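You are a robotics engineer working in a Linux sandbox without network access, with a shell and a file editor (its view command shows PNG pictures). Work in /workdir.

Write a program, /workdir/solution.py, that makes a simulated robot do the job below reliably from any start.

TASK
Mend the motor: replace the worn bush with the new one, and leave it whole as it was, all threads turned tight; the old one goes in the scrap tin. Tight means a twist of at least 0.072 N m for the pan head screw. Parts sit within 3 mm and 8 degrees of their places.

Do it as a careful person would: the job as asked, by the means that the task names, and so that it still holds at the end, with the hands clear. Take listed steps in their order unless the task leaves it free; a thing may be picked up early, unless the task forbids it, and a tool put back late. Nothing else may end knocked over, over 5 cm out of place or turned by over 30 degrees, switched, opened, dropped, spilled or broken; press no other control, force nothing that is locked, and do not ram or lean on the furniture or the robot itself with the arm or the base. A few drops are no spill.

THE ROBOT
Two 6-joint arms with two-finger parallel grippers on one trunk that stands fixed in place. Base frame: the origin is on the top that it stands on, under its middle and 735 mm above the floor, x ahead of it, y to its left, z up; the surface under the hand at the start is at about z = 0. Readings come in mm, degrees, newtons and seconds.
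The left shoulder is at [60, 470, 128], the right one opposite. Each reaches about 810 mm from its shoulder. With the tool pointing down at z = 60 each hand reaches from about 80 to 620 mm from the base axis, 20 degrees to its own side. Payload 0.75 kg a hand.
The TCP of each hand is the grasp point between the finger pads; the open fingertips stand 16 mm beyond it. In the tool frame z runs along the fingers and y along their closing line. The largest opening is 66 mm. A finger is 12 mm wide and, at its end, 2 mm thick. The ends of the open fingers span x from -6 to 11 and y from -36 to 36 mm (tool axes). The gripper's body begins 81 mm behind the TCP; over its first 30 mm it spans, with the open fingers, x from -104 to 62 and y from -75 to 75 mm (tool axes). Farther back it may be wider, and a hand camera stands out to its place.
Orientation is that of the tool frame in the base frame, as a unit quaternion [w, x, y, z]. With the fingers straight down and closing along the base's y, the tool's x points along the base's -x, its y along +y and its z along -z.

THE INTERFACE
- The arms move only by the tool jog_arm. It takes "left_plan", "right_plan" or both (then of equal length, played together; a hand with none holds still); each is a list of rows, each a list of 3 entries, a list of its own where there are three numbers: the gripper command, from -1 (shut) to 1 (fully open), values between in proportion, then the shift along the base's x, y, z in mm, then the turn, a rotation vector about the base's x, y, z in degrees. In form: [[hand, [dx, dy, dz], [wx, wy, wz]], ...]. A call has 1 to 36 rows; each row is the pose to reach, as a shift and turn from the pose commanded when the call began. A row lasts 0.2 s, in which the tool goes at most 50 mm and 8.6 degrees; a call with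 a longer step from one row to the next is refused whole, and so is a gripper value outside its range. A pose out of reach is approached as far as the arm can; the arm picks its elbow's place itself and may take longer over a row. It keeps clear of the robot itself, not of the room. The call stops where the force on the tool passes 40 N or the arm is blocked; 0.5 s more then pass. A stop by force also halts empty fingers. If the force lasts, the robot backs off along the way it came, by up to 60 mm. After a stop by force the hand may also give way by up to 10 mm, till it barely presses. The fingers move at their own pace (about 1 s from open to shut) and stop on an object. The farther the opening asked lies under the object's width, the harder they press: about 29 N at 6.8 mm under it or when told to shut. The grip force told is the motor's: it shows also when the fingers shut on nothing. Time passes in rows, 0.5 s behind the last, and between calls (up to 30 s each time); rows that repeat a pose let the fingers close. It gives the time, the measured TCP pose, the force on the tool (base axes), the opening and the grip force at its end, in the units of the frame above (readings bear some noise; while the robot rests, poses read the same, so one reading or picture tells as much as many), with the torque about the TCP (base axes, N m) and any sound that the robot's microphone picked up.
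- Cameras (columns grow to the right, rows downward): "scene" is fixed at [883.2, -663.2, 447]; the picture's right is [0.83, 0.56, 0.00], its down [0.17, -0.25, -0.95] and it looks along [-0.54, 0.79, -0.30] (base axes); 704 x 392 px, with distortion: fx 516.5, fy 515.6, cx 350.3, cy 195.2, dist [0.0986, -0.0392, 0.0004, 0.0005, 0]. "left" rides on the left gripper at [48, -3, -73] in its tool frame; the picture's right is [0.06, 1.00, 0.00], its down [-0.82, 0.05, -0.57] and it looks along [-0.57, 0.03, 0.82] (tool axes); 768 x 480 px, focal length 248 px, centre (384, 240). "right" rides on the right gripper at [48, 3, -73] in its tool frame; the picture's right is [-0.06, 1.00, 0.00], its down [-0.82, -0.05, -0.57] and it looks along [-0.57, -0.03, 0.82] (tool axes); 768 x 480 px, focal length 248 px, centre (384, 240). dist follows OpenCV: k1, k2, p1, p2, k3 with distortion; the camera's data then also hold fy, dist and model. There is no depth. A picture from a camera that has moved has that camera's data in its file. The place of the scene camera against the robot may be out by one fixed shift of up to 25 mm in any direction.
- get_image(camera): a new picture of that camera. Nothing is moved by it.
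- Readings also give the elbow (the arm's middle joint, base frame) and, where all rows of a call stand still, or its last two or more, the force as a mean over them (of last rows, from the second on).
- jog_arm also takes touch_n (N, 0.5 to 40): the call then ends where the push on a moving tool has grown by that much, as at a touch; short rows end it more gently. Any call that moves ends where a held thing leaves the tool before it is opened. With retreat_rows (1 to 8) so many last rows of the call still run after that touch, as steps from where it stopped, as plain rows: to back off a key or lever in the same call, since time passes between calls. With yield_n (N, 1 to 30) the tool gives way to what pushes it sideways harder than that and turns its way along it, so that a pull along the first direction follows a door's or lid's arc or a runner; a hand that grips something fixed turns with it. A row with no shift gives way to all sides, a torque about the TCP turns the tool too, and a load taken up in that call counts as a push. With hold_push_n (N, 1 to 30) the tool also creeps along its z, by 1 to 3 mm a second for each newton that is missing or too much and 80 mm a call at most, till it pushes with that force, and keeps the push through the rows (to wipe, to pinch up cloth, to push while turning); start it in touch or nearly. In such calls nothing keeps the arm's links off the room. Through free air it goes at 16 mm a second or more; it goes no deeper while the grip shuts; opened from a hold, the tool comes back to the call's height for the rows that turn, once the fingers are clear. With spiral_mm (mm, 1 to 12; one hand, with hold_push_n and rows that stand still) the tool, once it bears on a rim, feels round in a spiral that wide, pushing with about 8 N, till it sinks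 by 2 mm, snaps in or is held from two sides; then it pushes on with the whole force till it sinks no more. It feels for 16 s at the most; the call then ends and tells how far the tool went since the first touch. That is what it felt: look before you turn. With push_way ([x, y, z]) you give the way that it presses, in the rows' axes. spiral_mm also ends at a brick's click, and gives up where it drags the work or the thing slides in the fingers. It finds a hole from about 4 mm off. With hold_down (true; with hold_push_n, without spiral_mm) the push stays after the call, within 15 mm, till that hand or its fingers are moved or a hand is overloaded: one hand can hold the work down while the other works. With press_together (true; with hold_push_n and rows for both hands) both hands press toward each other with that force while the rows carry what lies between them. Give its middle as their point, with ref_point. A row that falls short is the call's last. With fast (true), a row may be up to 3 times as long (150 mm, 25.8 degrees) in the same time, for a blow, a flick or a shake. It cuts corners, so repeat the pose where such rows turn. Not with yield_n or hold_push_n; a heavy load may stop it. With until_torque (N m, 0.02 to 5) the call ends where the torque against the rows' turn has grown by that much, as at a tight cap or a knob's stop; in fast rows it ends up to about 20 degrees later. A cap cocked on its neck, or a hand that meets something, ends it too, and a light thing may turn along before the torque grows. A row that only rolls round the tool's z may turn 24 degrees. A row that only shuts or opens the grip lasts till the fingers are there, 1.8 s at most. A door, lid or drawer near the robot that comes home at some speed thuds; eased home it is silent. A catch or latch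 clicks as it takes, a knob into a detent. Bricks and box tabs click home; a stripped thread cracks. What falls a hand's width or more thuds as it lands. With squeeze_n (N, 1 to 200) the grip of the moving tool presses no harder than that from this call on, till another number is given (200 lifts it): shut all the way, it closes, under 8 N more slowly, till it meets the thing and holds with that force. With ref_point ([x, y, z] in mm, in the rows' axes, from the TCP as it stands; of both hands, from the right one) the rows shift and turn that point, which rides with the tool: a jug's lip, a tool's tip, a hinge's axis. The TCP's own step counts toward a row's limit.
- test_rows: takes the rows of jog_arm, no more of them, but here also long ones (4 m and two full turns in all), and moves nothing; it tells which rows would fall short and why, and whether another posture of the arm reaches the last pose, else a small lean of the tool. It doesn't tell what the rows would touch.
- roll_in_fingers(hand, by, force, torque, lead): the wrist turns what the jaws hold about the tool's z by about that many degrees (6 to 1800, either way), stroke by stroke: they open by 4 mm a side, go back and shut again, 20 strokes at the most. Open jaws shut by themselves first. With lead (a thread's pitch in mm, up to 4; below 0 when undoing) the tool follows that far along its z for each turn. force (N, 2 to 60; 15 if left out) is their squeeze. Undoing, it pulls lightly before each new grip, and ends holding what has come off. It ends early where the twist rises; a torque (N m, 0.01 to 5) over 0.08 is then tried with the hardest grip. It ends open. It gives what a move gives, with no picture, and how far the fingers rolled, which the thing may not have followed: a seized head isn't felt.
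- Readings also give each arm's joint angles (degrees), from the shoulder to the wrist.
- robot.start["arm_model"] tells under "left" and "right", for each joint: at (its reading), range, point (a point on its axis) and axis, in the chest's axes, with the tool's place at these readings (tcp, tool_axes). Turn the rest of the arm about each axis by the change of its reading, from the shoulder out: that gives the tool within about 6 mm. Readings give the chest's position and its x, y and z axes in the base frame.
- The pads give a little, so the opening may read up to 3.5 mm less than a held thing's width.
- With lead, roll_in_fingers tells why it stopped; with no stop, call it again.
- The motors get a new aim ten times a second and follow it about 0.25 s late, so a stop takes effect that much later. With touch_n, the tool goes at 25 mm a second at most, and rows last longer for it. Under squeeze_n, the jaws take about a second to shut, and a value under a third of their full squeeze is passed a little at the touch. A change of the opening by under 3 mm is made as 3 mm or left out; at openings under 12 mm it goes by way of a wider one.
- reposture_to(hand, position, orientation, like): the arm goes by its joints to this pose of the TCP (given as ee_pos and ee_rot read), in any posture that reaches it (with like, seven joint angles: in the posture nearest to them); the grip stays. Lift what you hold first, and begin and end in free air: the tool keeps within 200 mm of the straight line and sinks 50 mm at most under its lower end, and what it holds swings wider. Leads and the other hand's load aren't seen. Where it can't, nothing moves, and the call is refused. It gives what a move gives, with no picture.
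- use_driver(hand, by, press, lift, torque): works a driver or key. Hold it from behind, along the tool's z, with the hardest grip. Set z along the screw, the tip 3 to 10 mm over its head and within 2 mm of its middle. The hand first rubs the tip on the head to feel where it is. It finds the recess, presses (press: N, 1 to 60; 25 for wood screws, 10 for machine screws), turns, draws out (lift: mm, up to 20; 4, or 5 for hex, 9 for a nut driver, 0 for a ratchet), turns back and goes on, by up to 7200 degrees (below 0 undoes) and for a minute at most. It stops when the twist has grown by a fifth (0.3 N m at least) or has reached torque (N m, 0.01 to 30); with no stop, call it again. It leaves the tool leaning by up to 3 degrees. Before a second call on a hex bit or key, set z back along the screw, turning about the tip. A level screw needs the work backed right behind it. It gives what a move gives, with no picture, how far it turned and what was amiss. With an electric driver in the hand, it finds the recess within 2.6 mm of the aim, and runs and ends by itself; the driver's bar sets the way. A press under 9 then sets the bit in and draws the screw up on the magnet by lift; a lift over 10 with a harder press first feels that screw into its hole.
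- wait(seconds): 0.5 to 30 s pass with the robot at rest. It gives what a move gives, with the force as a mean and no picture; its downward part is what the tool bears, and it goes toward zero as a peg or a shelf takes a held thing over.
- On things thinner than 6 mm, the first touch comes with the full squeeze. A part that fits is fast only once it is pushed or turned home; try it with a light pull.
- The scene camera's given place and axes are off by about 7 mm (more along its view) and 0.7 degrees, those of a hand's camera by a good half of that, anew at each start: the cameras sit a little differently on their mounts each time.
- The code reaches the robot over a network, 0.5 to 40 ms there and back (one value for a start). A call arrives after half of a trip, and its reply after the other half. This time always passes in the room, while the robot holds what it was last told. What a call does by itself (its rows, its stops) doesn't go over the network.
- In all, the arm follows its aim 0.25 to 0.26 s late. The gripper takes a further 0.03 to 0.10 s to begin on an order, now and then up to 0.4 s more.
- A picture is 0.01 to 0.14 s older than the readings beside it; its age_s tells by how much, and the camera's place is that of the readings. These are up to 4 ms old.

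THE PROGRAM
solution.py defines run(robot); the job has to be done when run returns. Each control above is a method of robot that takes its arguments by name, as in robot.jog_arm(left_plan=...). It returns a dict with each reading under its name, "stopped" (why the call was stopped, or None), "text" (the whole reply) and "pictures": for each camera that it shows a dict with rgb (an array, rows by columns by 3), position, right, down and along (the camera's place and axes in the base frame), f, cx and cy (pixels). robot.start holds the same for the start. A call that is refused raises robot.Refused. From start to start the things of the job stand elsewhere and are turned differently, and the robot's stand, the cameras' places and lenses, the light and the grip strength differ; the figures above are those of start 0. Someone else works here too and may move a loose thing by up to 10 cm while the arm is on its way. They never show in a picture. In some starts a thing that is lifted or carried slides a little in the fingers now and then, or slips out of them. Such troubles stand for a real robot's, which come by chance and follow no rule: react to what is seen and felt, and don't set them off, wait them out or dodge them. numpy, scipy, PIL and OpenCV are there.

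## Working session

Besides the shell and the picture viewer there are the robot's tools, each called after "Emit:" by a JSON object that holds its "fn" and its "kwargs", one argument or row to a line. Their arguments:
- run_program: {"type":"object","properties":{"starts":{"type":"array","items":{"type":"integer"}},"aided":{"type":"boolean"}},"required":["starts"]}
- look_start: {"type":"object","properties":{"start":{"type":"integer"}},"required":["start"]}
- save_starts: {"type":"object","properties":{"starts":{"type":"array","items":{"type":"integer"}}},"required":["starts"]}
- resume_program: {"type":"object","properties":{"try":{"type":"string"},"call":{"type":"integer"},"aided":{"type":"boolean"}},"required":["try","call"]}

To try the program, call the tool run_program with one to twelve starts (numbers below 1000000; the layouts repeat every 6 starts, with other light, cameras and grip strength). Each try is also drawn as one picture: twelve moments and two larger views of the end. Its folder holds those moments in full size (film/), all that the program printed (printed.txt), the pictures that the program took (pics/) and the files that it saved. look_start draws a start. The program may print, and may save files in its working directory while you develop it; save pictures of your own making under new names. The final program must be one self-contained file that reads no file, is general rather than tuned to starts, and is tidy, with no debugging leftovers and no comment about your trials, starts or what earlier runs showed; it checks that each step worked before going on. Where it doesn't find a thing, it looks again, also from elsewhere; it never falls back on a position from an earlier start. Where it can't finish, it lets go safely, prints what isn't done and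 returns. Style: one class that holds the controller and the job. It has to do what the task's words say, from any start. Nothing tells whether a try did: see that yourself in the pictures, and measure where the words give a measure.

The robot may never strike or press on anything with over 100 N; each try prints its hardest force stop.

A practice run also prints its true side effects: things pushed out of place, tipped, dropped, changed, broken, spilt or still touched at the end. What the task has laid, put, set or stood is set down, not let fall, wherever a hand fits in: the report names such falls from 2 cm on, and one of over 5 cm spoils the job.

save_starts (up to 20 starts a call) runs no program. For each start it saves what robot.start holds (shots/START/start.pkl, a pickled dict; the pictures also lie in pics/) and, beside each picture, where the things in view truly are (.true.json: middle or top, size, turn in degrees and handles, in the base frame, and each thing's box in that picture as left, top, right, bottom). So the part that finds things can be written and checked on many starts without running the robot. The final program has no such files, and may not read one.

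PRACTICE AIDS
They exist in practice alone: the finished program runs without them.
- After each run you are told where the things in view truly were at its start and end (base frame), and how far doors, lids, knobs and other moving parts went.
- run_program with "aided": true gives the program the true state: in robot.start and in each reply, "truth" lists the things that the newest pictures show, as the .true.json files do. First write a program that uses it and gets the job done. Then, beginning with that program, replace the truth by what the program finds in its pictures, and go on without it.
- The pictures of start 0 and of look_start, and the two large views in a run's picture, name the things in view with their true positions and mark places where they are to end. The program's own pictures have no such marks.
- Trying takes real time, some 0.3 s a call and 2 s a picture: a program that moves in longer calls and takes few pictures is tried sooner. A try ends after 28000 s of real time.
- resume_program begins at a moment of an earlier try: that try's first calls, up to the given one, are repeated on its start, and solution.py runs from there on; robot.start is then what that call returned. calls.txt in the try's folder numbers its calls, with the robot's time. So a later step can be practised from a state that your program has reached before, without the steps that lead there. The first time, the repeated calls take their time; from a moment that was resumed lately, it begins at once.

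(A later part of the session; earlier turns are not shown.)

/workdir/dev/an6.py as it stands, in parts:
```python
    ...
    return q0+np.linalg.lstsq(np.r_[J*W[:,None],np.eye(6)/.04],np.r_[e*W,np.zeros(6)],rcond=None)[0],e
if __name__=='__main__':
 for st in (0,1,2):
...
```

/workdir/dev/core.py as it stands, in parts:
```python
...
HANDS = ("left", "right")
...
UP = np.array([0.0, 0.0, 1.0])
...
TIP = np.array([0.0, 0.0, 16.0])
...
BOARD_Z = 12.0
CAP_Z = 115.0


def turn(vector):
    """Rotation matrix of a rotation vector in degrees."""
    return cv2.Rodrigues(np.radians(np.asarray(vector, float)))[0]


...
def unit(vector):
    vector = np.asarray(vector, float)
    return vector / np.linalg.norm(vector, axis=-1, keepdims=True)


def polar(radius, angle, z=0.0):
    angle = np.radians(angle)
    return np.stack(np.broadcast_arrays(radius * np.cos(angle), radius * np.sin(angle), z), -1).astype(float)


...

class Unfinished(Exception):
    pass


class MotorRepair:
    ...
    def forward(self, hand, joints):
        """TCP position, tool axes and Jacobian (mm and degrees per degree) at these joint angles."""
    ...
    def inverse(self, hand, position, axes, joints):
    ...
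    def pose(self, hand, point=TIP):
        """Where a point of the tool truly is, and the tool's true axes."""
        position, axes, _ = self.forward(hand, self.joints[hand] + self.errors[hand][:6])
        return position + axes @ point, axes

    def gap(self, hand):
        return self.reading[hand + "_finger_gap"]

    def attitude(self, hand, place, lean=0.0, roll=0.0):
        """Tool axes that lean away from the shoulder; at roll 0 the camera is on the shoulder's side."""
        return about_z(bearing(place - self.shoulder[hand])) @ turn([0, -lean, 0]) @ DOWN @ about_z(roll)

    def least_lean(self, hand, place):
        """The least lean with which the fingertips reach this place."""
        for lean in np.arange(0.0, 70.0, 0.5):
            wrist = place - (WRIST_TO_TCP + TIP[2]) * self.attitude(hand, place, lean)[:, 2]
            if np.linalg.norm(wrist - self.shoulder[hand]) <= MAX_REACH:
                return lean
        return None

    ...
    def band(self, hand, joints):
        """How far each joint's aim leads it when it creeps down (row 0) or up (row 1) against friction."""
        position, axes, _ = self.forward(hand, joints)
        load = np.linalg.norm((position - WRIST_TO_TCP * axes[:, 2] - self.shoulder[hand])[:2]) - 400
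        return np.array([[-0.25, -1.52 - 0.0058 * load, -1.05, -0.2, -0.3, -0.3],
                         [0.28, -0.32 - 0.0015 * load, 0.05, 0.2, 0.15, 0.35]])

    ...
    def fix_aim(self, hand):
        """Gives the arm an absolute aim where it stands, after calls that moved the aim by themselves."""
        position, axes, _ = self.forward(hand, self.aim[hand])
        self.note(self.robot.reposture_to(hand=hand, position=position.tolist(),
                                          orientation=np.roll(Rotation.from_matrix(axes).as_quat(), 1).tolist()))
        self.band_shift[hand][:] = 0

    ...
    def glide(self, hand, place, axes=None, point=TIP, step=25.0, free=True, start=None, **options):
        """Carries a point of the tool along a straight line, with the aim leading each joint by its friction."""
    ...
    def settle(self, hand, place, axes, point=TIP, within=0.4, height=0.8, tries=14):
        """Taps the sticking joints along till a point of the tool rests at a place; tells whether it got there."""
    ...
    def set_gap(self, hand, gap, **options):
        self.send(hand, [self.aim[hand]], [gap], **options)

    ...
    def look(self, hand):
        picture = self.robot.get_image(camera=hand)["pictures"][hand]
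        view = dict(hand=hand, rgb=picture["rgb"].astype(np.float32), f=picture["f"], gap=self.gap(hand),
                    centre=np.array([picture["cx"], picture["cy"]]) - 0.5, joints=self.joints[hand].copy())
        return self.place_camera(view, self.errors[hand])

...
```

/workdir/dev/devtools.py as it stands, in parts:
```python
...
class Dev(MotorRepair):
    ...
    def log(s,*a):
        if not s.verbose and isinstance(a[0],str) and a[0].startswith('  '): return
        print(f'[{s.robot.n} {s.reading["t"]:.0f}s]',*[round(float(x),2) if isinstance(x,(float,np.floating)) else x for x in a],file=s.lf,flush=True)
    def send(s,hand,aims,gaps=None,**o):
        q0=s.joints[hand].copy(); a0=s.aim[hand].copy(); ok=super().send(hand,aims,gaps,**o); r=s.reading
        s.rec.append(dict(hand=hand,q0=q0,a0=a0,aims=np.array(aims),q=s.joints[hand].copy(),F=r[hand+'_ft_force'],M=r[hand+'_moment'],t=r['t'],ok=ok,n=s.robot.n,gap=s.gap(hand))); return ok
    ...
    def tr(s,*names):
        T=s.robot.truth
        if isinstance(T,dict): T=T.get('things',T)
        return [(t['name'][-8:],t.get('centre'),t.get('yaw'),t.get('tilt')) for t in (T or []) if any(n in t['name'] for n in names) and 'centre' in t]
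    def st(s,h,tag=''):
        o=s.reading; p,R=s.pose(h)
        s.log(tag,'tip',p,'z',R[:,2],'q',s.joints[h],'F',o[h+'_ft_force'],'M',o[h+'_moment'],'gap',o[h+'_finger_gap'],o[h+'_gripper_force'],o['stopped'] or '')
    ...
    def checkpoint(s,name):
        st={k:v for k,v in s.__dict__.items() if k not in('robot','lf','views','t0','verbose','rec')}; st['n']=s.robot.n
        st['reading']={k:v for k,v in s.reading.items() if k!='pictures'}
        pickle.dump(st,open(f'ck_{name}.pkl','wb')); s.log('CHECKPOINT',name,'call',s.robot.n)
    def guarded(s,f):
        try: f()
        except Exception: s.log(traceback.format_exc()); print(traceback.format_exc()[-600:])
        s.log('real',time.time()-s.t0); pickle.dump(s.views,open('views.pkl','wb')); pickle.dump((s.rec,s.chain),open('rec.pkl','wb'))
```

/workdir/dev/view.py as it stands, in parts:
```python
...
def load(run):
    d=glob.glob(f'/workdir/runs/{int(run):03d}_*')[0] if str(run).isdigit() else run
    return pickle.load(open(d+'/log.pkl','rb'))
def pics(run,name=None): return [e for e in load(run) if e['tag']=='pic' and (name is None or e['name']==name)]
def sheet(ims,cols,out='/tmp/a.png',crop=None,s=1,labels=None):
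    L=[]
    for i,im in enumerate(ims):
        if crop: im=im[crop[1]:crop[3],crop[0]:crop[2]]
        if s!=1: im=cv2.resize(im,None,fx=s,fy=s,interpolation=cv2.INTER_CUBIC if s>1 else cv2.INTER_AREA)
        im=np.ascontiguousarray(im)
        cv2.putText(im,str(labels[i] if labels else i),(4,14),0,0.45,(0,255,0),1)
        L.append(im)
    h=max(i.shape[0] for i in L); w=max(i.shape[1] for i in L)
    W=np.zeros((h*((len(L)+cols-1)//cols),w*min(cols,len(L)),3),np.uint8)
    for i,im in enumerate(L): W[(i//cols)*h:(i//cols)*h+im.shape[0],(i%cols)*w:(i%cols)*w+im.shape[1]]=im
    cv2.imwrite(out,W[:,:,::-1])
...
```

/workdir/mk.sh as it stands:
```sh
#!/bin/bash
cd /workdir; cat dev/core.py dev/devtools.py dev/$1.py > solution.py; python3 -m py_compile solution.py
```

```bash
cd /workdir/dev && cat > an9.py <<'EOF'
import pickle,glob,sys,matplotlib; matplotlib.use('Agg'); import matplotlib.pyplot as plt
from core import *
np.set_printoptions(precision=3,suppress=True,linewidth=200)
def loadrec(d):
    rec,chain=pickle.load(open(d+'/rec.pkl','rb')); m=MotorRepair.__new__(MotorRepair); m.chain=chain; m.shoulder={h:chain[h]['points'][1] for h in chain}
    for r in rec:
        p,R,J=m.forward(r['hand'],r['q']); 
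        r['tau']=np.degrees(J[:3]).T@np.array(r['F'])/1000+J[3:].T@np.array(r['M'])
        ch=chain[r['hand']]; r['p']=p; r['R']=R; r['J']=J; r['e']=r['aims'][-1]-r['q']; r['band']=m.band(r['hand'],r['q'])
        q=r['q']; w=p-199.7*R[:,2]
        # gravity regressors: height derivative of wrist, of tool z, tool x, elbow
        dz=lambda v:np.cross(J[3:].T,v)[:,2]
        Jz=np.degrees(J[2]); r['G']=np.stack([Jz-199.7*dz(R[:,2]),dz(R[:,2])*100,dz(R[:,0])*100,np.array([0,np.sin(np.radians(q[1]+11.3)),0,0,0,0])*100],1)
    return rec,m
if __name__=='__main__':
  fig,ax=plt.subplots(2,6,figsize=(20,7))
  for d in sorted(glob.glob('/workdir/runs/014*')):
    rec,m=loadrec(d)
    for hi,h in enumerate(HANDS):
        S=[r for r in rec if r['hand']==h and len(r['aims'])==4 and np.allclose(r['aims'][0],r['aims'][-1])]
        for j in range(6):
            e=np.array([r['e'][j] for r in S]); t=np.array([r['tau'][j] for r in S]); G=np.array([r['G'][j] for r in S])/100
            A=np.c_[t,np.ones(len(t)),G]; x=np.linalg.solve(A.T@A+1e-3*np.eye(6),A.T@e); 
            print(d[-1],h,j,x,'res',np.std(A@x-e).round(3))
            ax[hi,j].plot(t,e-np.array([r['band'][:,j].mean() for r in S]),'.')
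  plt.tight_layout(); plt.savefig('/tmp/a.png',dpi=70)
EOF
python3 an9.py
```

```text
Traceback (most recent call last):
  File "/workdir/dev/an9.py", line 1, in <module>
    import pickle,glob,sys,matplotlib; matplotlib.use('Agg'); import matplotlib.pyplot as plt
    ^^^^^^^^^^^^^^^^^^^^^^^^^^^^^^^^^
ModuleNotFoundError: No module named 'matplotlib'
```

```bash
cd /workdir/dev && python3 - <<'EOF'
s=open('an9.py').read()
s=s.replace(",matplotlib; matplotlib.use('Agg'); import matplotlib.pyplot as plt","").replace("  fig,ax=plt.subplots(2,6,figsize=(20,7))\n","")
s='\n'.join(l for l in s.split('\n') if 'ax[hi' not in l and 'plt.' not in l)
open('an9.py','w').write(s)
EOF
python3 an9.py
```

```text
0 left 0 [-0.104  0.024  0.     0.     0.     0.   ] res 0.121
0 left 1 [-0.222 -3.501 -1.017 -0.388  0.029 -4.411] res 0.334
0 left 2 [-0.147 -5.55  -1.644  1.424  0.453  0.   ] res 0.269
0 left 3 [-0.167  0.006  0.031 -3.631 -0.047  0.   ] res 0.099
0 left 4 [-0.121 -0.304 -0.269 -0.337  0.172  0.   ] res 0.195
0 left 5 [-2.057 -0.001  0.006  0.    -1.062  0.   ] res 0.14
0 right 0 [-0.141  0.028  0.     0.     0.     0.   ] res 0.12
0 right 1 [ 0.029  0.467 -0.01  -0.095 -0.961 -1.491] res 0.329
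0 right 2 [-0.087 -5.336 -1.626  0.158 -0.001  0.   ] res 0.294
0 right 3 [ 0.037 -0.     0.018 -0.128 -0.007  0.   ] res 0.092
0 right 4 [-0.156  0.138  0.383  0.208 -0.251  0.   ] res 0.219
0 right 5 [-2.603 -0.043  0.065  0.001 -0.353  0.   ] res 0.122
1 left 0 [-0.134  0.015  0.     0.     0.     0.   ] res 0.132
1 left 1 [-0.102 -5.323 -1.655 -0.602 -0.019 -6.475] res 0.35
1 left 2 [-0.011  0.162  0.359 -0.208  0.614  0.   ] res 0.216
1 left 3 [ 0.001 -0.005 -0.091 -1.012  0.024  0.   ] res 0.097
1 left 4 [-0.242  0.109  0.148  0.541 -0.263  0.   ] res 0.19
1 left 5 [-2.103  0.017  0.027  0.002 -0.918  0.   ] res 0.136
1 right 0 [-0.001  0.023  0.     0.     0.     0.   ] res 0.127
1 right 1 [-0.27   4.863  1.329  0.149 -1.427  2.732] res 0.293
1 right 2 [-0.103 -5.62  -1.63  -0.115  0.207  0.   ] res 0.191
1 right 3 [-0.198  0.008 -0.049 -5.658 -0.001  0.   ] res 0.112
1 right 4 [-0.177  0.423 -0.128  0.654 -0.502  0.   ] res 0.163
1 right 5 [-1.695  0.049 -0.057  0.001 -0.308  0.   ] res 0.164
2 left 0 [-0.111  0.03   0.     0.     0.     0.   ] res 0.122
2 left 1 [-0.007 -7.696 -2.362 -0.623  0.258 -8.44 ] res 0.345
2 left 2 [-0.094 -4.455 -1.416  0.399 -0.274  0.   ] res 0.186
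2 left 3 [ 0.073 -0.013  0.007 -5.334  0.01   0.   ] res 0.102
2 left 4 [-0.17  -0.075  0.031 -0.067  0.103  0.   ] res 0.143
2 left 5 [-1.623  0.028  0.004  0.001 -0.789  0.   ] res 0.159
2 right 0 [-0.141  0.031  0.     0.     0.     0.   ] res 0.128
2 right 1 [-0.205  3.436  0.793  0.549 -1.458  0.934] res 0.331
2 right 2 [-0.004  0.245  0.321  0.589  0.213  0.   ] res 0.229
2 right 3 [-0.023  0.013  0.033 -1.803  0.053  0.   ] res 0.101
2 right 4 [-0.272  0.56   0.087 -0.003 -0.778  0.   ] res 0.145
2 right 5 [-3.065  0.033  0.035  0.001 -0.317  0.   ] res 0.148
```

```bash
cd /workdir/dev && python3 - <<'EOF'
from an9 import *
np.set_printoptions(precision=2,suppress=True,linewidth=200)
rec,m=loadrec('/workdir/runs/014_start0')
for r in rec[2:44]:
    print(len(r['aims']),'dq',r['q']-r['q0'],'e',r['e']-r['band'].mean(0),'tau',r['tau'])
EOF
```

```text
1 dq [ 0.03 -3.91  4.98 -0.04 -6.5   0.03] e [-0.32 -0.58  0.66  0.34 -0.4  -0.46] tau [ 0.11  0.02 -0.93  0.04 -0.69  0.07]
10 dq [ 17.37  33.8  -48.18  -0.01   2.01  -0.12] e [ 0.36  0.81 -0.46 -0.1  -0.15 -0.34] tau [-0.56  0.22  1.22 -0.18  1.18  0.04]
4 dq [  0.23  -3.18   6.13   0.2   -5.88 -22.57] e [ 0.18 -0.86  0.64  0.08 -0.46 -0.35] tau [-0.24 -0.63 -1.88 -0.09 -1.56  0.07]
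4 dq [ 0.01 -0.08 -0.09  0.02  0.42 -0.12] e [-0.01  0.08  0.09 -0.02 -0.42  0.12] tau [ 0.27  1.01  1.47  0.05  0.94 -0.03]
4 dq [ 0.   -0.02 -0.15 -0.01 -0.46  0.01] e [ 0.15 -0.4  -0.09  0.11 -0.1  -0.08] tau [ 0.35  0.21 -0.38  0.13 -0.47 -0.05]
4 dq [ 0.   -0.02  0.02 -0.01  0.15 -0.  ] e [-0.17 -0.37  0.55  0.12 -0.25 -0.08] tau [ 0.36 -0.82 -1.56  0.09 -1.17 -0.03]
4 dq [-0.04  2.75 -5.27 -0.32  4.99 22.59] e [-0.1   0.87 -0.6   0.02  0.01  0.39] tau [-0.06  0.71  1.71 -0.02  1.43 -0.06]
7 dq [-15.52 -15.03  23.68   0.3    4.19   0.01] e [-0.1  -0.62  0.56 -0.27  0.   -0.23] tau [ 0.11 -0.4  -1.57  0.1  -1.13  0.05]
1 dq [ 0.12  0.79  2.07 -0.28 -2.01 -5.2 ] e [ 0.36  0.98  0.38 -0.06 -0.07 -0.61] tau [-0.21 -1.13 -0.83 -0.03 -0.08  0.04]
4 dq [ 0.05  0.02  0.1  -0.06  0.28 -0.09] e [-0.05 -0.02 -0.1   0.06 -0.28  0.09] tau [-0.87 -0.34 -0.4  -0.38 -0.13 -0.08]
4 dq [ 0.02 -0.03 -0.44 -0.04  0.26  0.1 ] e [ 0.1  -0.42  0.01 -0.02 -0.41 -0.21] tau [ 0.13  0.57  0.42  0.06  0.03 -0.01]
4 dq [-0.01  0.01 -0.01  0.02 -0.12  0.1 ] e [-0.21  0.44  0.68 -0.04 -0.3   0.08] tau [ 0.16 -0.54 -0.62  0.06 -0.2  -0.07]
1 dq [-0.06 -0.23 -2.58  0.4   2.07  4.9 ] e [-0.25 -0.98  0.16  0.1  -0.32  0.48] tau [ 0.3   0.56  0.01  0.09 -0.26 -0.04]
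8 dq [ 15.91  12.52 -22.66  -0.41  -5.79   0.39] e [-0.06  0.87 -0.56  0.11 -0.34 -0.46] tau [0.17 0.87 1.81 0.1  1.49 0.01]
1 dq [-0.58 -1.54  3.    0.62 -2.69  4.59] e [-0.17 -0.87  0.57 -0.11 -0.44  0.54] tau [ 0.11 -0.61 -1.94  0.03 -1.65 -0.02]
4 dq [-0.01 -0.16  0.21 -0.02  0.28  0.3 ] e [ 0.01  0.16 -0.21  0.02 -0.28 -0.3 ] tau [-0.19  0.9   1.31 -0.05  0.83  0.01]
4 dq [ 0.01 -0.04 -0.21 -0.22 -0.29 -0.01] e [ 0.16 -0.29  0.33  0.11 -0.13 -0.09] tau [-0.16 -0.05 -0.95 -0.04 -0.92  0.  ]
4 dq [-0.   -0.01  0.11  0.09  0.28 -0.08] e [ 0.16 -0.28  0.22  0.26 -0.14 -0.4 ] tau [-0.1  -0.82 -1.55 -0.07 -1.14  0.01]
1 dq [ 0.01  1.49 -2.51 -0.35  2.38 -4.52] e [ 0.21  0.99 -1.08 -0.14  0.51 -0.66] tau [-0.64  1.16  1.82 -0.21  1.29  0.01]
10 dq [-23.07 -13.64  24.41  -0.1    4.91  -0.59] e [-0.26 -0.85  0.65 -0.04  0.03 -0.24] tau [-0.28 -0.21 -1.54 -0.1  -1.21  0.04]
1 dq [-0.    1.77 -2.6   0.02  3.15  3.72] e [-0.24  1.01 -1.21  0.34  0.73  0.19] tau [-0.22  0.47  1.42 -0.12  0.95 -0.05]
4 dq [ 0.    0.05 -0.17  0.07  0.18  0.07] e [-0.   -0.05  0.17 -0.07 -0.18 -0.07] tau [-0.14 -0.13  0.03 -0.08  0.1  -0.  ]
4 dq [ 0.06 -0.01  0.   -0.14 -0.21  0.01] e [ 0.1  -0.47 -0.16 -0.05 -0.1   0.11] tau [-0.31  0.42  0.42 -0.13  0.07 -0.04]
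4 dq [ 0.   -0.01  0.27  0.05 -0.19  0.  ] e [-0.22 -0.47  0.23 -0.1   0.09  0.1 ] tau [ 0.36 -0.23 -1.13  0.11 -0.86 -0.04]
1 dq [-0.01 -1.71  2.31  0.09 -2.8  -3.52] e [-0.39 -0.86  0.6   0.27 -0.35 -0.51] tau [ 0.19  0.47 -0.89  0.06 -0.97  0.09]
9 dq [ 20.52  14.56 -24.83  -0.18  -2.11   0.02] e [ 0.05  1.3  -1.39  0.06  0.16 -0.58] tau [0.1  0.57 1.88 0.11 1.72 0.05]
7 dq [ -0.31  -1.16   2.37   0.41  -3.15 -42.19] e [-0.25 -0.88  0.65  0.01 -0.37 -0.63] tau [-0.04  0.24 -0.92 -0.03 -1.05  0.02]
4 dq [ 0.01  0.   -0.23 -0.03  0.37 -0.02] e [-0.01 -0.    0.23  0.03 -0.37  0.02] tau [ 0.16  0.86  1.53  0.03  1.13 -0.02]
4 dq [-0.02  0.   -0.04  0.07 -0.05 -0.01] e [ 0.17  0.49 -0.06  0.08 -0.18  0.23] tau [0.15 1.22 1.49 0.03 0.86 0.  ]
4 dq [-0.02  0.02 -0.12 -0.   -0.03  0.02] e [-0.13  0.46  0.06 -0.16 -0.15  0.21] tau [ 0.1   0.35  0.39 -0.01  0.23 -0.  ]
7 dq [ 0.01  1.68 -3.26 -0.37  2.74 42.1 ] e [-0.11  0.73 -0.36 -0.03 -0.01  0.1 ] tau [ 0.27  0.19  0.52  0.04  0.49 -0.06]
11 dq [-20.79 -34.42  52.27   0.12  -4.81   0.12] e [-0.42 -0.57  0.29 -0.14  0.4  -0.69] tau [-0.09  0.06 -0.96  0.04 -0.75  0.06]
1 dq [-0.26 -1.39  3.07  0.29 -4.06 -3.54] e [-0.23 -0.62  0.5  -0.03 -0.2  -0.51] tau [ 0.25 -0.05 -1.32  0.15 -0.87  0.05]
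4 dq [-0.01 -0.    0.03  0.01  0.16 -0.  ] e [ 0.01 -0.   -0.03 -0.01 -0.16  0.  ] tau [ 0.43  0.53  0.92  0.22  0.33 -0.01]
4 dq [-0.01  0.    0.01 -0.    0.   -0.  ] e [ 0.18 -0.29  0.29 -0.12 -0.03  0.2 ] tau [ 0.28  0.22 -0.73  0.11 -0.62 -0.04]
4 dq [-0.   -0.01  0.02 -0.   -0.06 -0.  ] e [ 0.18 -0.28  0.27 -0.12 -0.23  0.2 ] tau [-0.27 -0.06 -0.63 -0.18 -0.35 -0.02]
1 dq [ 0.    1.2  -3.19 -0.29  4.01  3.12] e [ 0.24  0.61 -0.89 -0.14  0.42  0.4 ] tau [-0.22  0.4   1.2  -0.11  0.59 -0.06]
11 dq [ 24.03  32.85 -50.64   0.28   8.02   0.3 ] e [ 0.14  1.28 -1.86 -0.01  0.89 -0.45] tau [-0.25  0.72  1.56 -0.07  1.26  0.08]
7 dq [ -0.09  -2.61   4.66  -0.08  -4.74 -42.09] e [-0.29 -0.88  0.41  0.03 -0.25 -0.28] tau [ 0.44 -0.48 -1.89  0.19 -1.64  0.05]
4 dq [-0.   -0.18  0.37  0.    0.02  0.  ] e [ 0.    0.17 -0.37 -0.   -0.02 -0.  ] tau [ 0.44  0.91  0.98  0.17  0.47 -0.01]
4 dq [-0.02  0.02 -0.48  0.09  0.09 -0.  ] e [-0.14 -0.32 -0.22  0.03  0.02 -0.19] tau [ 0.31 -0.45 -1.12  0.07 -0.87  0.02]
4 dq [-0.01 -0.05  0.05 -0.   -0.06 -0.  ] e [-0.13 -0.27 -0.27  0.03  0.09 -0.19] tau [-0.08 -0.07 -0.79 -0.06 -0.75  0.01]
```

```bash
cd /workdir/dev && python3 - <<'EOF'
from an9 import *
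np.set_printoptions(precision=2,suppress=True,linewidth=200)
for d in ('0','1'):
  rec,m=loadrec('/workdir/runs/014_start'+d)
  S=[r for r in rec if r['hand']=='right' and len(r['aims'])==4 and np.allclose(r['aims'][0],r['aims'][-1])]
  # differences between consecutive static records at the same pose
  D=[(a,b) for a,b in zip(S,S[1:]) if b['n']==a['n']+1]
  dE=np.array([b['e']-a['e'] for a,b in D]); dT=np.array([b['tau']-a['tau'] for a,b in D]); dA=np.array([b['aims'][-1]-a['aims'][-1] for a,b in D]); dQ=np.array([b['q']-a['q'] for a,b in D])
  X=np.linalg.lstsq(dE,dT,rcond=None)[0]; print('tau on e\n',X.T,'\nres',np.std(dE@X-dT,0),np.std(dT,0))
  X=np.linalg.lstsq(dA,dQ,rcond=None)[0]; print('dq on daim\n',X.T,'\nres',np.std(dA@X-dQ,0),np.std(dQ,0))
EOF
```

```text
tau on e
 [[-0.48  0.05 -0.04 -0.58  0.12 -0.45]
 [ 1.02 -0.28 -1.39 -1.51 -1.82  0.6 ]
 [ 1.12  0.68 -2.02 -0.86 -3.77 -0.11]
 [-0.24 -0.03 -0.09 -0.22  0.09 -0.15]
 [ 0.57  0.81 -1.07 -0.46 -2.54 -0.25]
 [-0.03 -0.01 -0.02 -0.02 -0.05 -0.11]] 
res [0.32 0.46 0.56 0.15 0.34 0.03] [0.34 0.76 1.15 0.16 0.75 0.04]
dq on daim
 [[ 0.   -0.02 -0.02 -0.   -0.01  0.04]
 [-0.02  0.03 -0.02 -0.05  0.02  0.01]
 [-0.09  0.16  0.3   0.32 -0.04 -0.  ]
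 [-0.06  0.05  0.03  0.39 -0.22 -0.16]
 [ 0.22  0.21  0.04 -0.78  0.47 -0.71]
 [-0.06  0.09 -0.07 -0.29  0.22  0.1 ]] 
res [0.02 0.02 0.2  0.08 0.2  0.06] [0.02 0.03 0.25 0.11 0.24 0.08]
tau on e
 [[-0.11  0.1  -0.1  -0.67 -0.26  0.06]
 [-0.34 -0.55 -1.2   0.35 -1.14  0.25]
 [ 0.21  0.28 -2.21  1.23 -2.95  1.02]
 [-0.12 -0.02 -0.06 -0.22 -0.    0.13]
 [ 0.26  0.53 -1.2   0.72 -2.15  0.84]
 [-0.09 -0.01 -0.02 -0.24  0.04 -0.14]] 
res [0.29 0.42 0.62 0.1  0.38 0.03] [0.31 0.65 1.04 0.11 0.68 0.05]
dq on daim
 [[ 0.01  0.01  0.01 -0.02  0.02 -0.03]
 [-0.04  0.   -0.08  0.08 -0.02  0.1 ]
 [ 0.12  0.1   0.34 -0.35 -0.06 -0.44]
 [-0.07 -0.1  -0.07  0.81 -0.24  0.28]
 [-0.42 -0.14 -0.24  0.31  0.49  0.44]
 [-0.03  0.08 -0.03 -0.1   0.11  0.07]] 
res [0.02 0.03 0.15 0.1  0.16 0.06] [0.02 0.04 0.19 0.14 0.2  0.07]
```

```bash
cd /workdir && cat > dev/exp8.py <<'EOF'

def run(robot):
    s=Dev(robot,'/workdir/runs/007_start0/ck_cal.pkl'); s.guarded(lambda: go(s))
def go(s):
    h='right'; E=np.eye(6)
    p=s.motor[:3]+[-50,-50,40]; R=s.attitude(h,p,0,0); s.glide(h,p+[0,0,30],s.attitude(h,p,8,0)); s.glide(h,p,R)
    q0=s.joints[h].copy(); base=q0+s.band(h,q0).mean(0)
    def t(a,n,tag):
        for i in range(n):
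            s.send(h,[base+a]*2); r=s.reading
            s.log(tag,s.joints[h]-q0,'F',r[h+'_ft_force'],'M',r[h+'_moment'])
    t(0,6,'zero ')
    for j,a in ((1,.4),(2,.3),(0,.15),(4,.3),(3,.3),(5,.3)):
        t(E[j]*a,2,f'J{j+1} + '); t(-E[j]*a,2,f'J{j+1} - '); t(0,1,'zero ')
    s.log(s.reading['text'])
    s.fix_aim(h); s.log(s.reading['text']); t(0,3,'zero ')
EOF
./mk.sh exp8
```

```text
(no output)
```

Emit:
{"fn": "resume_program", "kwargs": {
  "try": "007_start0",
  "call": 19
}}

```text
start 0: the program ran to its end; ended at 66 s after 42 calls; force stops 0; side effects: none; picture: runs/015_start0/film.png
truly, at the start (base frame, mm): new bush middle [480.0, 100.0, 22.0], turned 90.0 degrees; vented end cap middle [430.0, -50.0, 104.0], turned 90.0 degrees; pan head screw middle [405.0, -75.0, 110.0], turned 90.0 degrees; pan head screw middle [455.0, -75.0, 110.0], turned 90.0 degrees; pan head screw middle [455.0, -25.0, 110.0], turned 90.0 degrees; scrap tin top [390.0, 250.0, 16.0], turned 90.0 degrees; motor leaflet middle [170.0, -113.0, 133.0], turned 88.0 degrees; customer motor middle [415.0, -50.0, 87.0], turned 90.0 degrees; motor service board middle [460.0, -50.0, 19.0], turned 90.0 degrees; scrap tin middle [390.0, 250.0, 23.0], turned 90.0 degrees; service screwdriver middle [560.0, 240.0, 27.0], turned -90.0 degrees
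truly, at the end (base frame, mm): new bush middle [480.0, 100.0, 22.0], turned 90.0 degrees; oil slinger middle [430.0, -50.0, 114.0], turned 90.0 degrees; vented end cap middle [430.0, -50.0, 104.0], turned 90.0 degrees; bush retainer middle [430.0, -50.0, 95.0], turned 90.0 degrees; pan head screw middle [405.0, -25.0, 110.0], turned 90.0 degrees; pan head screw middle [405.0, -75.0, 110.0], turned 90.0 degrees; pan head screw middle [455.0, -75.0, 110.0], turned 90.0 degrees; pan head screw middle [455.0, -25.0, 110.0], turned 90.0 degrees; scrap tin top [390.0, 250.0, 16.0], turned 90.0 degrees; customer motor middle [415.0, -50.0, 87.0], turned 90.0 degrees; motor service board middle [460.0, -50.0, 19.0], turned 90.0 degrees; motor leaflet middle [170.0, -113.0, 133.0], turned 88.0 degrees; scrap tin middle [390.0, 250.0, 23.0], turned 90.0 degrees; service screwdriver middle [560.0, 240.0, 27.0], turned -90.0 degrees; swing gear board middle [428.0, -107.0, -261.0], turned 90.0 degrees
```

```bash
cd /workdir && ./L 200 | grep -v "^left\|^chest"
```

```text
[22 31s] zero  [-0.01  0.11 -0.34 -0.02  0.05  0.02] F [1.4, 0.8, 0.6] M [-0.01, -0.01, 0.0]
[23 32s] zero  [-0.01  0.1  -0.34 -0.02  0.05  0.02] F [0.5, 0.7, 0.5] M [-0.01, 0.08, 0.01]
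[24 32s] zero  [-0.01  0.1  -0.34 -0.02  0.05  0.02] F [2.0, 1.0, 1.3] M [-0.01, 0.04, 0.03]
[25 34s] zero  [-0.01  0.1  -0.35 -0.02  0.06  0.02] F [0.4, 1.0, -0.7] M [-0.01, 0.03, 0.02]
[26 34s] zero  [ 0.02  0.1  -0.35 -0.08  0.06  0.03] F [0.9, 0.2, -0.2] M [-0.04, 0.06, 0.01]
[27 35s] zero  [ 0.02  0.09 -0.35 -0.08  0.06  0.03] F [1.3, 1.1, 0.9] M [0.02, 0.03, 0.02]
[28 36s] J2 +  [-0.    0.1  -0.37  0.03  0.24  0.02] F [-2.6, -3.3, -1.1] M [-0.01, -0.06, -0.01]
[29 37s] J2 +  [-0.    0.1  -0.37  0.03  0.24  0.02] F [-2.1, -1.7, -1.3] M [-0.02, -0.06, -0.01]
[30 38s] J2 -  [-0.01  0.08 -0.36  0.03  0.25  0.02] F [-0.7, 0.7, -1.1] M [0.06, -0.05, -0.01]
[31 39s] J2 -  [-0.02  0.09 -0.38  0.03  0.31  0.02] F [-0.2, 0.0, -1.5] M [0.06, -0.02, -0.03]
[32 40s] zero  [ 0.01  0.09 -0.4  -0.01 -0.11  0.03] F [2.0, 2.6, 0.5] M [-0.01, 0.05, 0.03]
[33 41s] J3 +  [-0.02  0.09 -0.22  0.1  -0.14  0.02] F [1.5, 1.7, 1.5] M [0.03, -0.04, -0.01]
[34 42s] J3 +  [-0.02  0.1  -0.21  0.1  -0.12 -0.01] F [2.1, 2.2, 1.4] M [0.0, -0.04, 0.01]
[35 43s] J3 -  [-0.01  0.1  -0.22  0.09  0.06 -0.  ] F [-0.2, -1.0, -0.3] M [-0.01, 0.04, 0.04]
[36 44s] J3 -  [-0.01  0.08 -0.23  0.09  0.07 -0.  ] F [-0.9, -0.5, -0.2] M [0.01, 0.06, 0.01]
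[37 44s] zero  [ 0.01  0.05 -0.21  0.1   0.1   0.  ] F [0.0, 0.3, -0.4] M [-0.01, -0.05, -0.01]
[38 45s] J1 +  [ 0.01  0.05 -0.21  0.1   0.1   0.  ] F [-0.1, -0.1, -0.4] M [0.04, -0.04, 0.01]
[39 46s] J1 +  [ 0.01  0.04 -0.22  0.1   0.1   0.  ] F [0.3, 0.1, -1.3] M [0.01, -0.05, 0.01]
[40 47s] J1 -  [ 0.01  0.03 -0.22  0.1   0.1   0.  ] F [-0.6, -0.4, -0.3] M [0.0, 0.0, 0.0]
[41 48s] J1 -  [ 0.01  0.04 -0.23  0.09  0.1   0.  ] F [-0.1, 0.4, -0.9] M [-0.01, 0.03, -0.01]
[42 49s] zero  [-0.    0.02 -0.21  0.09  0.07 -0.  ] F [0.7, 0.8, 0.3] M [-0.05, 0.05, -0.01]
[43 50s] J5 +  [ 0.01  0.02 -0.2   0.09  0.08  0.  ] F [2.3, 2.8, 0.9] M [0.02, -0.01, 0.03]
[44 51s] J5 +  [ 0.    0.01 -0.2   0.09  0.09  0.  ] F [1.0, 3.0, 0.9] M [-0.02, -0.04, 0.01]
[45 52s] J5 -  [-0.01  0.01 -0.21  0.08 -0.23 -0.  ] F [2.0, 1.8, 0.6] M [-0.04, 0.01, -0.02]
[46 53s] J5 -  [-0.01  0.01 -0.21  0.08 -0.23 -0.  ] F [1.7, 1.6, 0.3] M [0.0, 0.06, -0.01]
[47 54s] zero  [-0.04  0.02  0.25  0.09 -0.47 -0.01] F [1.7, 1.5, 0.0] M [0.01, -0.01, 0.0]
[48 54s] J4 +  [-0.04  0.    0.27  0.09 -0.33 -0.01] F [1.1, 0.1, -0.9] M [0.06, -0.04, 0.02]
[49 55s] J4 +  [-0.04  0.01  0.23  0.09 -0.27 -0.01] F [-0.5, 0.4, -0.4] M [-0.02, -0.01, 0.02]
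[50 56s] J4 -  [ 0.01 -0.02  0.24 -0.37 -0.26  0.  ] F [1.7, 2.1, -0.3] M [-0.01, 0.06, -0.01]
[51 57s] J4 -  [ 0.01 -0.04  0.27 -0.37 -0.31  0.  ] F [1.2, 1.7, 0.7] M [0.02, 0.06, 0.02]
[52 58s] zero  [-0.02 -0.02  0.07 -0.1  -0.14 -0.01] F [0.3, 2.0, -0.9] M [-0.06, 0.02, 0.0]
[53 59s] J6 +  [-0.02 -0.05  0.09 -0.1  -0.16 -0.01] F [0.2, 0.7, -0.7] M [0.01, -0.05, 0.0]
[54 60s] J6 +  [-0.02 -0.06  0.09 -0.1  -0.15 -0.  ] F [0.2, 0.4, -0.6] M [-0.02, -0.03, 0.01]
[55 61s] J6 -  [-0.02 -0.09  0.12 -0.1   0.17 -0.08] F [-1.6, -2.3, -1.5] M [0.0, -0.06, -0.04]
[56 62s] J6 -  [-0.02 -0.09  0.1  -0.1   0.16 -0.08] F [-1.2, -2.0, -2.5] M [0.03, -0.02, -0.06]
[57 63s] zero  [-0.01 -0.1   0.11 -0.09 -0.12 -0.07] F [1.3, 0.8, 0.7] M [-0.03, 0.02, -0.01]
[57 63s] t: 62.7
right_ee_pos: [379.4, -98.8, 170.1]
right_ee_rot: [0.001, -0.473, 0.881, -0.009]
right_ft_force: [1.3, 0.8, 0.7]
right_moment: [-0.03, 0.02, -0.01]
right_finger_gap: 66.0
right_gripper_force: 0.1
right_joint angles: [49.7, 27.4, 0.0, 62.0, -1.0, 90.9, -6.9]
right_elbow: [183.9, -323.9, 366.9]
right joints allow a turn about the tool's z of: [180.0, -160.0]
[58 63s] t: 63.4
right_ee_pos: [379.4, -98.8, 170.1]
right_ee_rot: [0.001, -0.473, 0.881, -0.009]
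right_ft_force: [1.1, 0.0, 1.0]
right_moment: [-0.03, 0.05, 0.04]
right_finger_gap: 66.0
right_gripper_force: 0.1
right_joint angles: [49.7, 27.4, 0.0, 62.0, -1.0, 90.9, -6.9]
right_elbow: [183.9, -323.9, 366.9]
[59 64s] zero  [-0.01 -0.1   0.11 -0.09 -0.12 -0.07] F [0.6, 1.5, 1.0] M [-0.01, 0.07, 0.0]
[60 65s] zero  [-0.01 -0.1   0.11 -0.09 -0.11 -0.07] F [1.3, 0.6, 0.3] M [-0.02, 0.03, 0.04]
[61 66s] zero  [ 0.   -0.11  0.12 -0.09 -0.11 -0.07] F [1.6, 1.8, -0.4] M [-0.01, 0.01, -0.02]
[61 66s] real 13.5
```

```bash
cd /workdir
python3 - <<'EOF'
p='/workdir/dev/core.py'; s=open(p).read()
s=s.replace("CAP_Z = 115.0\n","""CAP_Z = 115.0
SCREW_ANGLES = (225, 315, 135, 45)
SCREW_CIRCLE = 36.0
PITCH = 0.8
THREAD_LENGTH = 5.0
""")
s=s.replace("class Unfinished(","""FINGER = np.array([[x, side * y, TIP[2] - height] for height in np.arange(0, 60, 2.0) for side in (-1, 1)
                   for x in np.linspace(min(-6, -1.7 - 0.16 * height), 8.2 + 0.253 * height, 8)
                   for y in np.linspace(0.01, 2 + 0.255 * height, 4)])


class Unfinished(""")
s+='''
    # ---------------------------------------------------------------- screws

    def screw_place(self, angle):
        return self.motor[:3] + polar(SCREW_CIRCLE, angle + self.motor[3])

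    def clearance(self, place, axes, gap):
        """How far the fingers stay from the cap's boss and the shaft with their tips at this place."""
        points = (FINGER + np.sign(FINGER) * [0, gap / 2, 0] - TIP) @ axes.T + place - self.motor[:3]
        radius = np.linalg.norm(points[:, :2], axis=1)
        return min(np.hypot(np.maximum(radius - wide, 0), np.maximum(points[:, 2] - high, 0)).min()
                   for wide, high in ((16.5, 18.0), (4.0, 47.0)))

    def free_rolls(self, hand, place, lean):
        """The ends of the widest roll of the wrist that keeps the fingers clear over a screw."""
        rolls = np.arange(-165, 166, 2.5) + self.errors[hand][5]
        best, first = (0, 0), None
        for roll in rolls:
            if self.clearance(place, self.attitude(hand, place, lean, roll), 15) < 3.5:
                first = None
                continue
            first = roll if first is None else first
            best = max(best, (first, roll), key=lambda ends: ends[1] - ends[0])
        return np.clip(best, np.mean(best) - 80, np.mean(best) + 80)

    def rolled(self, aim, start, end):
        count = int(abs(end - start) / 23) + 1
        return [np.r_[aim[:5], angle] for angle in np.linspace(start, end, count + 1)[1:]]

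    def height_tap(self, hand, rise):
        """The shoulder's aim for one row that moves the tool up by about this much."""
        joints = self.joints[hand]
        step = rise / self.forward(hand, joints)[2][2, 1]
        band = self.band(hand, joints)[:, 1] + self.band_shift[hand][:, 1]
        return joints[1] + band.mean() + np.sign(step) * 0.6 * (band[1] - band[0]) + 1.4 * step

    def go_to_screw(self, hand, angle, risen, way):
        place = self.screw_place(angle)
        lean = self.least_lean(hand, place + 3 * UP)
        ends = self.free_rolls(hand, place + UP, lean)
        middle = ends.mean()
        high = place + 60 * UP
        self.set_gap(hand, 18)
        self.glide(hand, high, self.attitude(hand, high, self.least_lean(hand, high) + 2, middle))
        near = place + (risen + 9) * UP
        axes = self.attitude(hand, near, self.least_lean(hand, near), middle)
        self.glide(hand, near, axes, step=12)
        self.settle(hand, near, axes, within=1.2, height=2.5)
        axes = self.attitude(hand, place, lean, middle)
        low = place + (1.2 + risen / 2) * UP
        self.glide(hand, low + UP, axes, step=3, free=False)
        offsets = self.errors[hand][:6]
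        joints = self.inverse(hand, low - axes @ TIP, axes, self.joints[hand] + offsets)[0] - offsets
        self.log("screw", angle, place, lean, ends)
        return joints, (joints[5] + ends - middle)[::way], lean
'''
open(p,'w').write(s)
EOF
cat > dev/exp9.py <<'EOF'

def run(robot):
    s=Dev(robot,'/workdir/runs/007_start0/ck_cal.pkl'); s.guarded(lambda: go(s))
def screw_truth(s,angle):
    p=np.array([430,-50,0])+polar(36,angle)
    return [t[1:] for t in s.tr('head') if np.linalg.norm(np.array(t[1][:2])-p[:2])<12]
def turn_screw(s,h,angle,way,total,risen):
    q,(a,b),lean=s.go_to_screw(h,angle,risen,way)
    base=q+(s.band(h,q)+s.band_shift[h]).mean(0); floor=CAP_Z+0.3+6*np.sin(np.radians(lean))
    s.st(h,'there'); done=0; held=False; n=0; at=q[5]
    while done<total and n<80:
        n+=1
        k=np.clip(risen-way*done/360*PITCH,0,THREAD_LENGTH); top=CAP_Z+2+0.8*k
        z=s.pose(h)[0][2]; want=(floor+top)/2-z
        aims=[];gaps=[]
        if held:
            r=s.rolled(base,a,b); aims+=r+r[-1:]; gaps+=[0]*(len(r)+1); at=b; done+=abs(b-a)
        aims+=[aims[-1] if aims else s.aim[h]]; gaps+=[15]
        r=s.rolled(base,at,a); aims+=r; gaps+=[15]*len(r); at=a
        tap=not held or abs(want)>max(0.5,0.35*(top-floor))
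        if tap and abs(want)>0.4:
            t=aims[-1].copy(); t[1]=s.height_tap(h,want); aims+=[t]; gaps+=[15]; base[1]-=0.04*np.sign(want)
        e=np.r_[base[:5],a]; aims+=[e,e]; gaps+=[15,0]
        t=time.time(); s.send(h,aims,gaps); held=6.5<s.gap(h)<10; r=s.reading
        s.log(f'{n} {time.time()-t:.1f}s done {done:.0f} k {k:.1f} want {want:.1f} {"T" if tap else " "}',s.pose(h)[0]-s.screw_place(angle),'gap',s.gap(h),'F',r[h+'_ft_force'],'Mz',r[h+'_moment'][2],'lag6',s.aim[h][5]-s.joints[h][5])
        if n%8==0: s.look(h); s.log(screw_truth(s,angle))
    s.look(h); s.log(screw_truth(s,angle),s.tr('customer'))
    s.set_gap(h,15); s.send(h,s.rolled(base,at,q[5])); s.set_gap(h,18)
    p=s.screw_place(angle)+60*UP; R=s.pose(h)[1]
    s.glide(h,s.pose(h)[0]+15*UP,turn(-3*np.cross(UP,unit(p-s.shoulder[h])))@R,step=8,free=False)
    s.glide(h,p,turn((lean-s.least_lean(h,p)-2)*np.cross(UP,unit(p-s.shoulder[h])))@R,step=15)
def go(s):
    h='right'
    for ang in (225,45):
        turn_screw(s,h,ang,-1,2500,0); s.checkpoint(f'u{ang}')
EOF
./mk.sh exp9
```

```text
(no output)
```

Emit:
{"fn": "resume_program", "kwargs": {
  "try": "007_start0",
  "call": 19,
  "aided": true
}}

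```text
start 0: the program ran to its end; ended at 35 s after 7 calls; force stops 0; side effects: none; picture: runs/016_start0/film.png
truly, at the start (base frame, mm): new bush middle [480.0, 100.0, 22.0], turned 90.0 degrees; vented end cap middle [430.0, -50.0, 104.0], turned 90.0 degrees; pan head screw middle [405.0, -75.0, 110.0], turned 90.0 degrees; pan head screw middle [455.0, -75.0, 110.0], turned 90.0 degrees; pan head screw middle [455.0, -25.0, 110.0], turned 90.0 degrees; scrap tin top [390.0, 250.0, 16.0], turned 90.0 degrees; motor leaflet middle [170.0, -113.0, 133.0], turned 88.0 degrees; customer motor middle [415.0, -50.0, 87.0], turned 90.0 degrees; motor service board middle [460.0, -50.0, 19.0], turned 90.0 degrees; scrap tin middle [390.0, 250.0, 23.0], turned 90.0 degrees; service screwdriver middle [560.0, 240.0, 27.0], turned -90.0 degrees
truly, at the end (base frame, mm): new bush middle [480.0, 100.0, 22.0], turned 90.0 degrees; oil slinger middle [430.0, -50.0, 114.0], turned 90.0 degrees; vented end cap middle [430.0, -50.0, 104.0], turned 90.0 degrees; bush retainer middle [430.0, -50.0, 95.0], turned 90.0 degrees; pan head screw middle [405.0, -75.0, 110.0], turned 90.0 degrees; pan head screw middle [455.0, -75.0, 110.0], turned 90.0 degrees; pan head screw middle [455.0, -25.0, 110.0], turned 90.0 degrees; scrap tin top [390.0, 250.0, 16.0], turned 90.0 degrees; customer motor middle [415.0, -50.0, 87.0], turned 90.0 degrees; motor service board middle [460.0, -50.0, 19.0], turned 90.0 degrees; scrap tin middle [390.0, 250.0, 23.0], turned 90.0 degrees; motor leaflet middle [170.0, -113.0, 133.0], turned 88.0 degrees; service screwdriver middle [560.0, 240.0, 27.0], turned -90.0 degrees; swing gear board middle [428.0, -107.0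, -261.0], turned 90.0 degrees
ng
                                                        ~~~~~~~~~~~~^^^^^^^^^^^^^^^^^^^^
  File "solution.py", line 202, in send
    reply = self.note(self.robot.jog_arm(**{hand + "_plan": rows}, **options))
                      ~~~~~~~~~~~~~~~~~~^^^^^^^^^^^^^^^^^^^^^^^^^^^^^^^^^^^^^
  File "solution.py", line 487, in g
    o=f(**kw); s.n+=1
    return self._answer()
           ~~~~~~~~~~~~^^
Refused: row 2 steps farther than a row can; nothing moved
```

```bash
cd /workdir && ./L 170
```

```text
[24 34s] settled 2 [-1.01 -0.65  0.26  0.03 -0.02  0.11]
[25 35s] screw 225 [401.44 -72.33 115.  ] 0.0 [-76.66  83.34]
[25 35s] there tip [401.07 -72.2  118.82] z [ 0.    0.01 -1.  ] q [49.32 35.93 54.35 -1.01 89.63 -3.7 ] F [4.1, 4.1, -0.7] M [0.0, -0.03, 0.01] gap 17.8 0.0 
[25 35s] Traceback (most recent call last):
  File "solution.py", line 521, in guarded
    try: f()
         ~^^
  File "solution.py", line 526, in <lambda>
    s=Dev(robot,'/workdir/runs/007_start0/ck_cal.pkl'); s.guarded(lambda: go(s))
                                                                          ~~^^^
  File "solution.py", line 558, in go
    turn_screw(s,h,ang,-1,2500,0); s.checkpoint(f'u{ang}')
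    ~~~~~~~~~~^^^^^^^^^^^^^^^^^^^
  File "solution.py", line 547, in turn_screw
    t=time.time(); s.send(h,aims,gaps); held=6.5<s.gap(h)<10; r=s.reading
                   ~~~~~~^^^^^^^^^^^^^
  File "solution.py", line 502, in send
    q0=s.joints[hand].copy(); a0=s.aim[hand].copy(); ok=super().send(hand,aims,gaps,**o); r=s.reading
                                                        ~~~~~~~~~~~~^^^^^^^^^^^^^^^^^^^^
  File "solution.py", line 202, in send
    reply = self.note(self.robot.jog_arm(**{hand + "_plan": rows}, **options))
                      ~~~~~~~~~~~~~~~~~~^^^^^^^^^^^^^^^^^^^^^^^^^^^^^^^^^^^^^
  File "solution.py", line 487, in g
    o=f(**kw); s.n+=1
    return self._answer()
           ~~~~~~~~~~~~^^
Refused: row 2 steps farther than a row can; nothing moved

[25 35s] real 2.69
```

```bash
cd /workdir && sed -i 's/aims+=\[aims\[-1\] if aims else s.aim\[h\]\]; gaps+=\[15\]/aims+=[np.r_[base[:5],at]]; gaps+=[15]/' dev/exp9.py && ./mk.sh exp9
```

```text
(no output)
```

Emit:
{"fn": "resume_program", "kwargs": {
  "try": "007_start0",
  "call": 19,
  "aided": true
}}

```text
start 0: the program ran to its end; ended at 352 s after 130 calls; force stops 0; side effects: none; picture: runs/017_start0/film.png
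truly, at the start (base frame, mm): new bush middle [480.0, 100.0, 22.0], turned 90.0 degrees; vented end cap middle [430.0, -50.0, 104.0], turned 90.0 degrees; pan head screw middle [405.0, -75.0, 110.0], turned 90.0 degrees; pan head screw middle [455.0, -75.0, 110.0], turned 90.0 degrees; pan head screw middle [455.0, -25.0, 110.0], turned 90.0 degrees; scrap tin top [390.0, 250.0, 16.0], turned 90.0 degrees; motor leaflet middle [170.0, -113.0, 133.0], turned 88.0 degrees; customer motor middle [415.0, -50.0, 87.0], turned 90.0 degrees; motor service board middle [460.0, -50.0, 19.0], turned 90.0 degrees; scrap tin middle [390.0, 250.0, 23.0], turned 90.0 degrees; service screwdriver middle [560.0, 240.0, 27.0], turned -90.0 degrees
truly, at the end (base frame, mm): new bush middle [480.0, 100.0, 22.0], turned 90.0 degrees; oil slinger middle [430.0, -49.0, 114.0], turned 96.0 degrees; vented end cap middle [431.0, -49.0, 104.0], turned 91.0 degrees; bush retainer middle [431.0, -49.0, 95.0], turned 91.0 degrees; pan head screw middle [405.0, -24.0, 110.0], turned 91.0 degrees; pan head screw middle [406.0, -75.0, 115.0], turned 140.0 degrees; pan head screw middle [457.0, -74.0, 110.0], turned 91.0 degrees; pan head screw middle [456.0, -23.0, 114.0], turned 53.0 degrees; scrap tin top [390.0, 250.0, 16.0], turned 90.0 degrees; customer motor middle [416.0, -49.0, 87.0], turned 91.0 degrees; motor service board middle [460.0, -50.0, 19.0], turned 90.0 degrees; scrap tin middle [390.0, 250.0, 23.0], turned 90.0 degrees; service screwdriver middle [560.0, 240.0, 27.0], turned -90.0 degrees; motor leaflet middle [170.0, -113.0, 133.0], turned 88.0 degrees
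```

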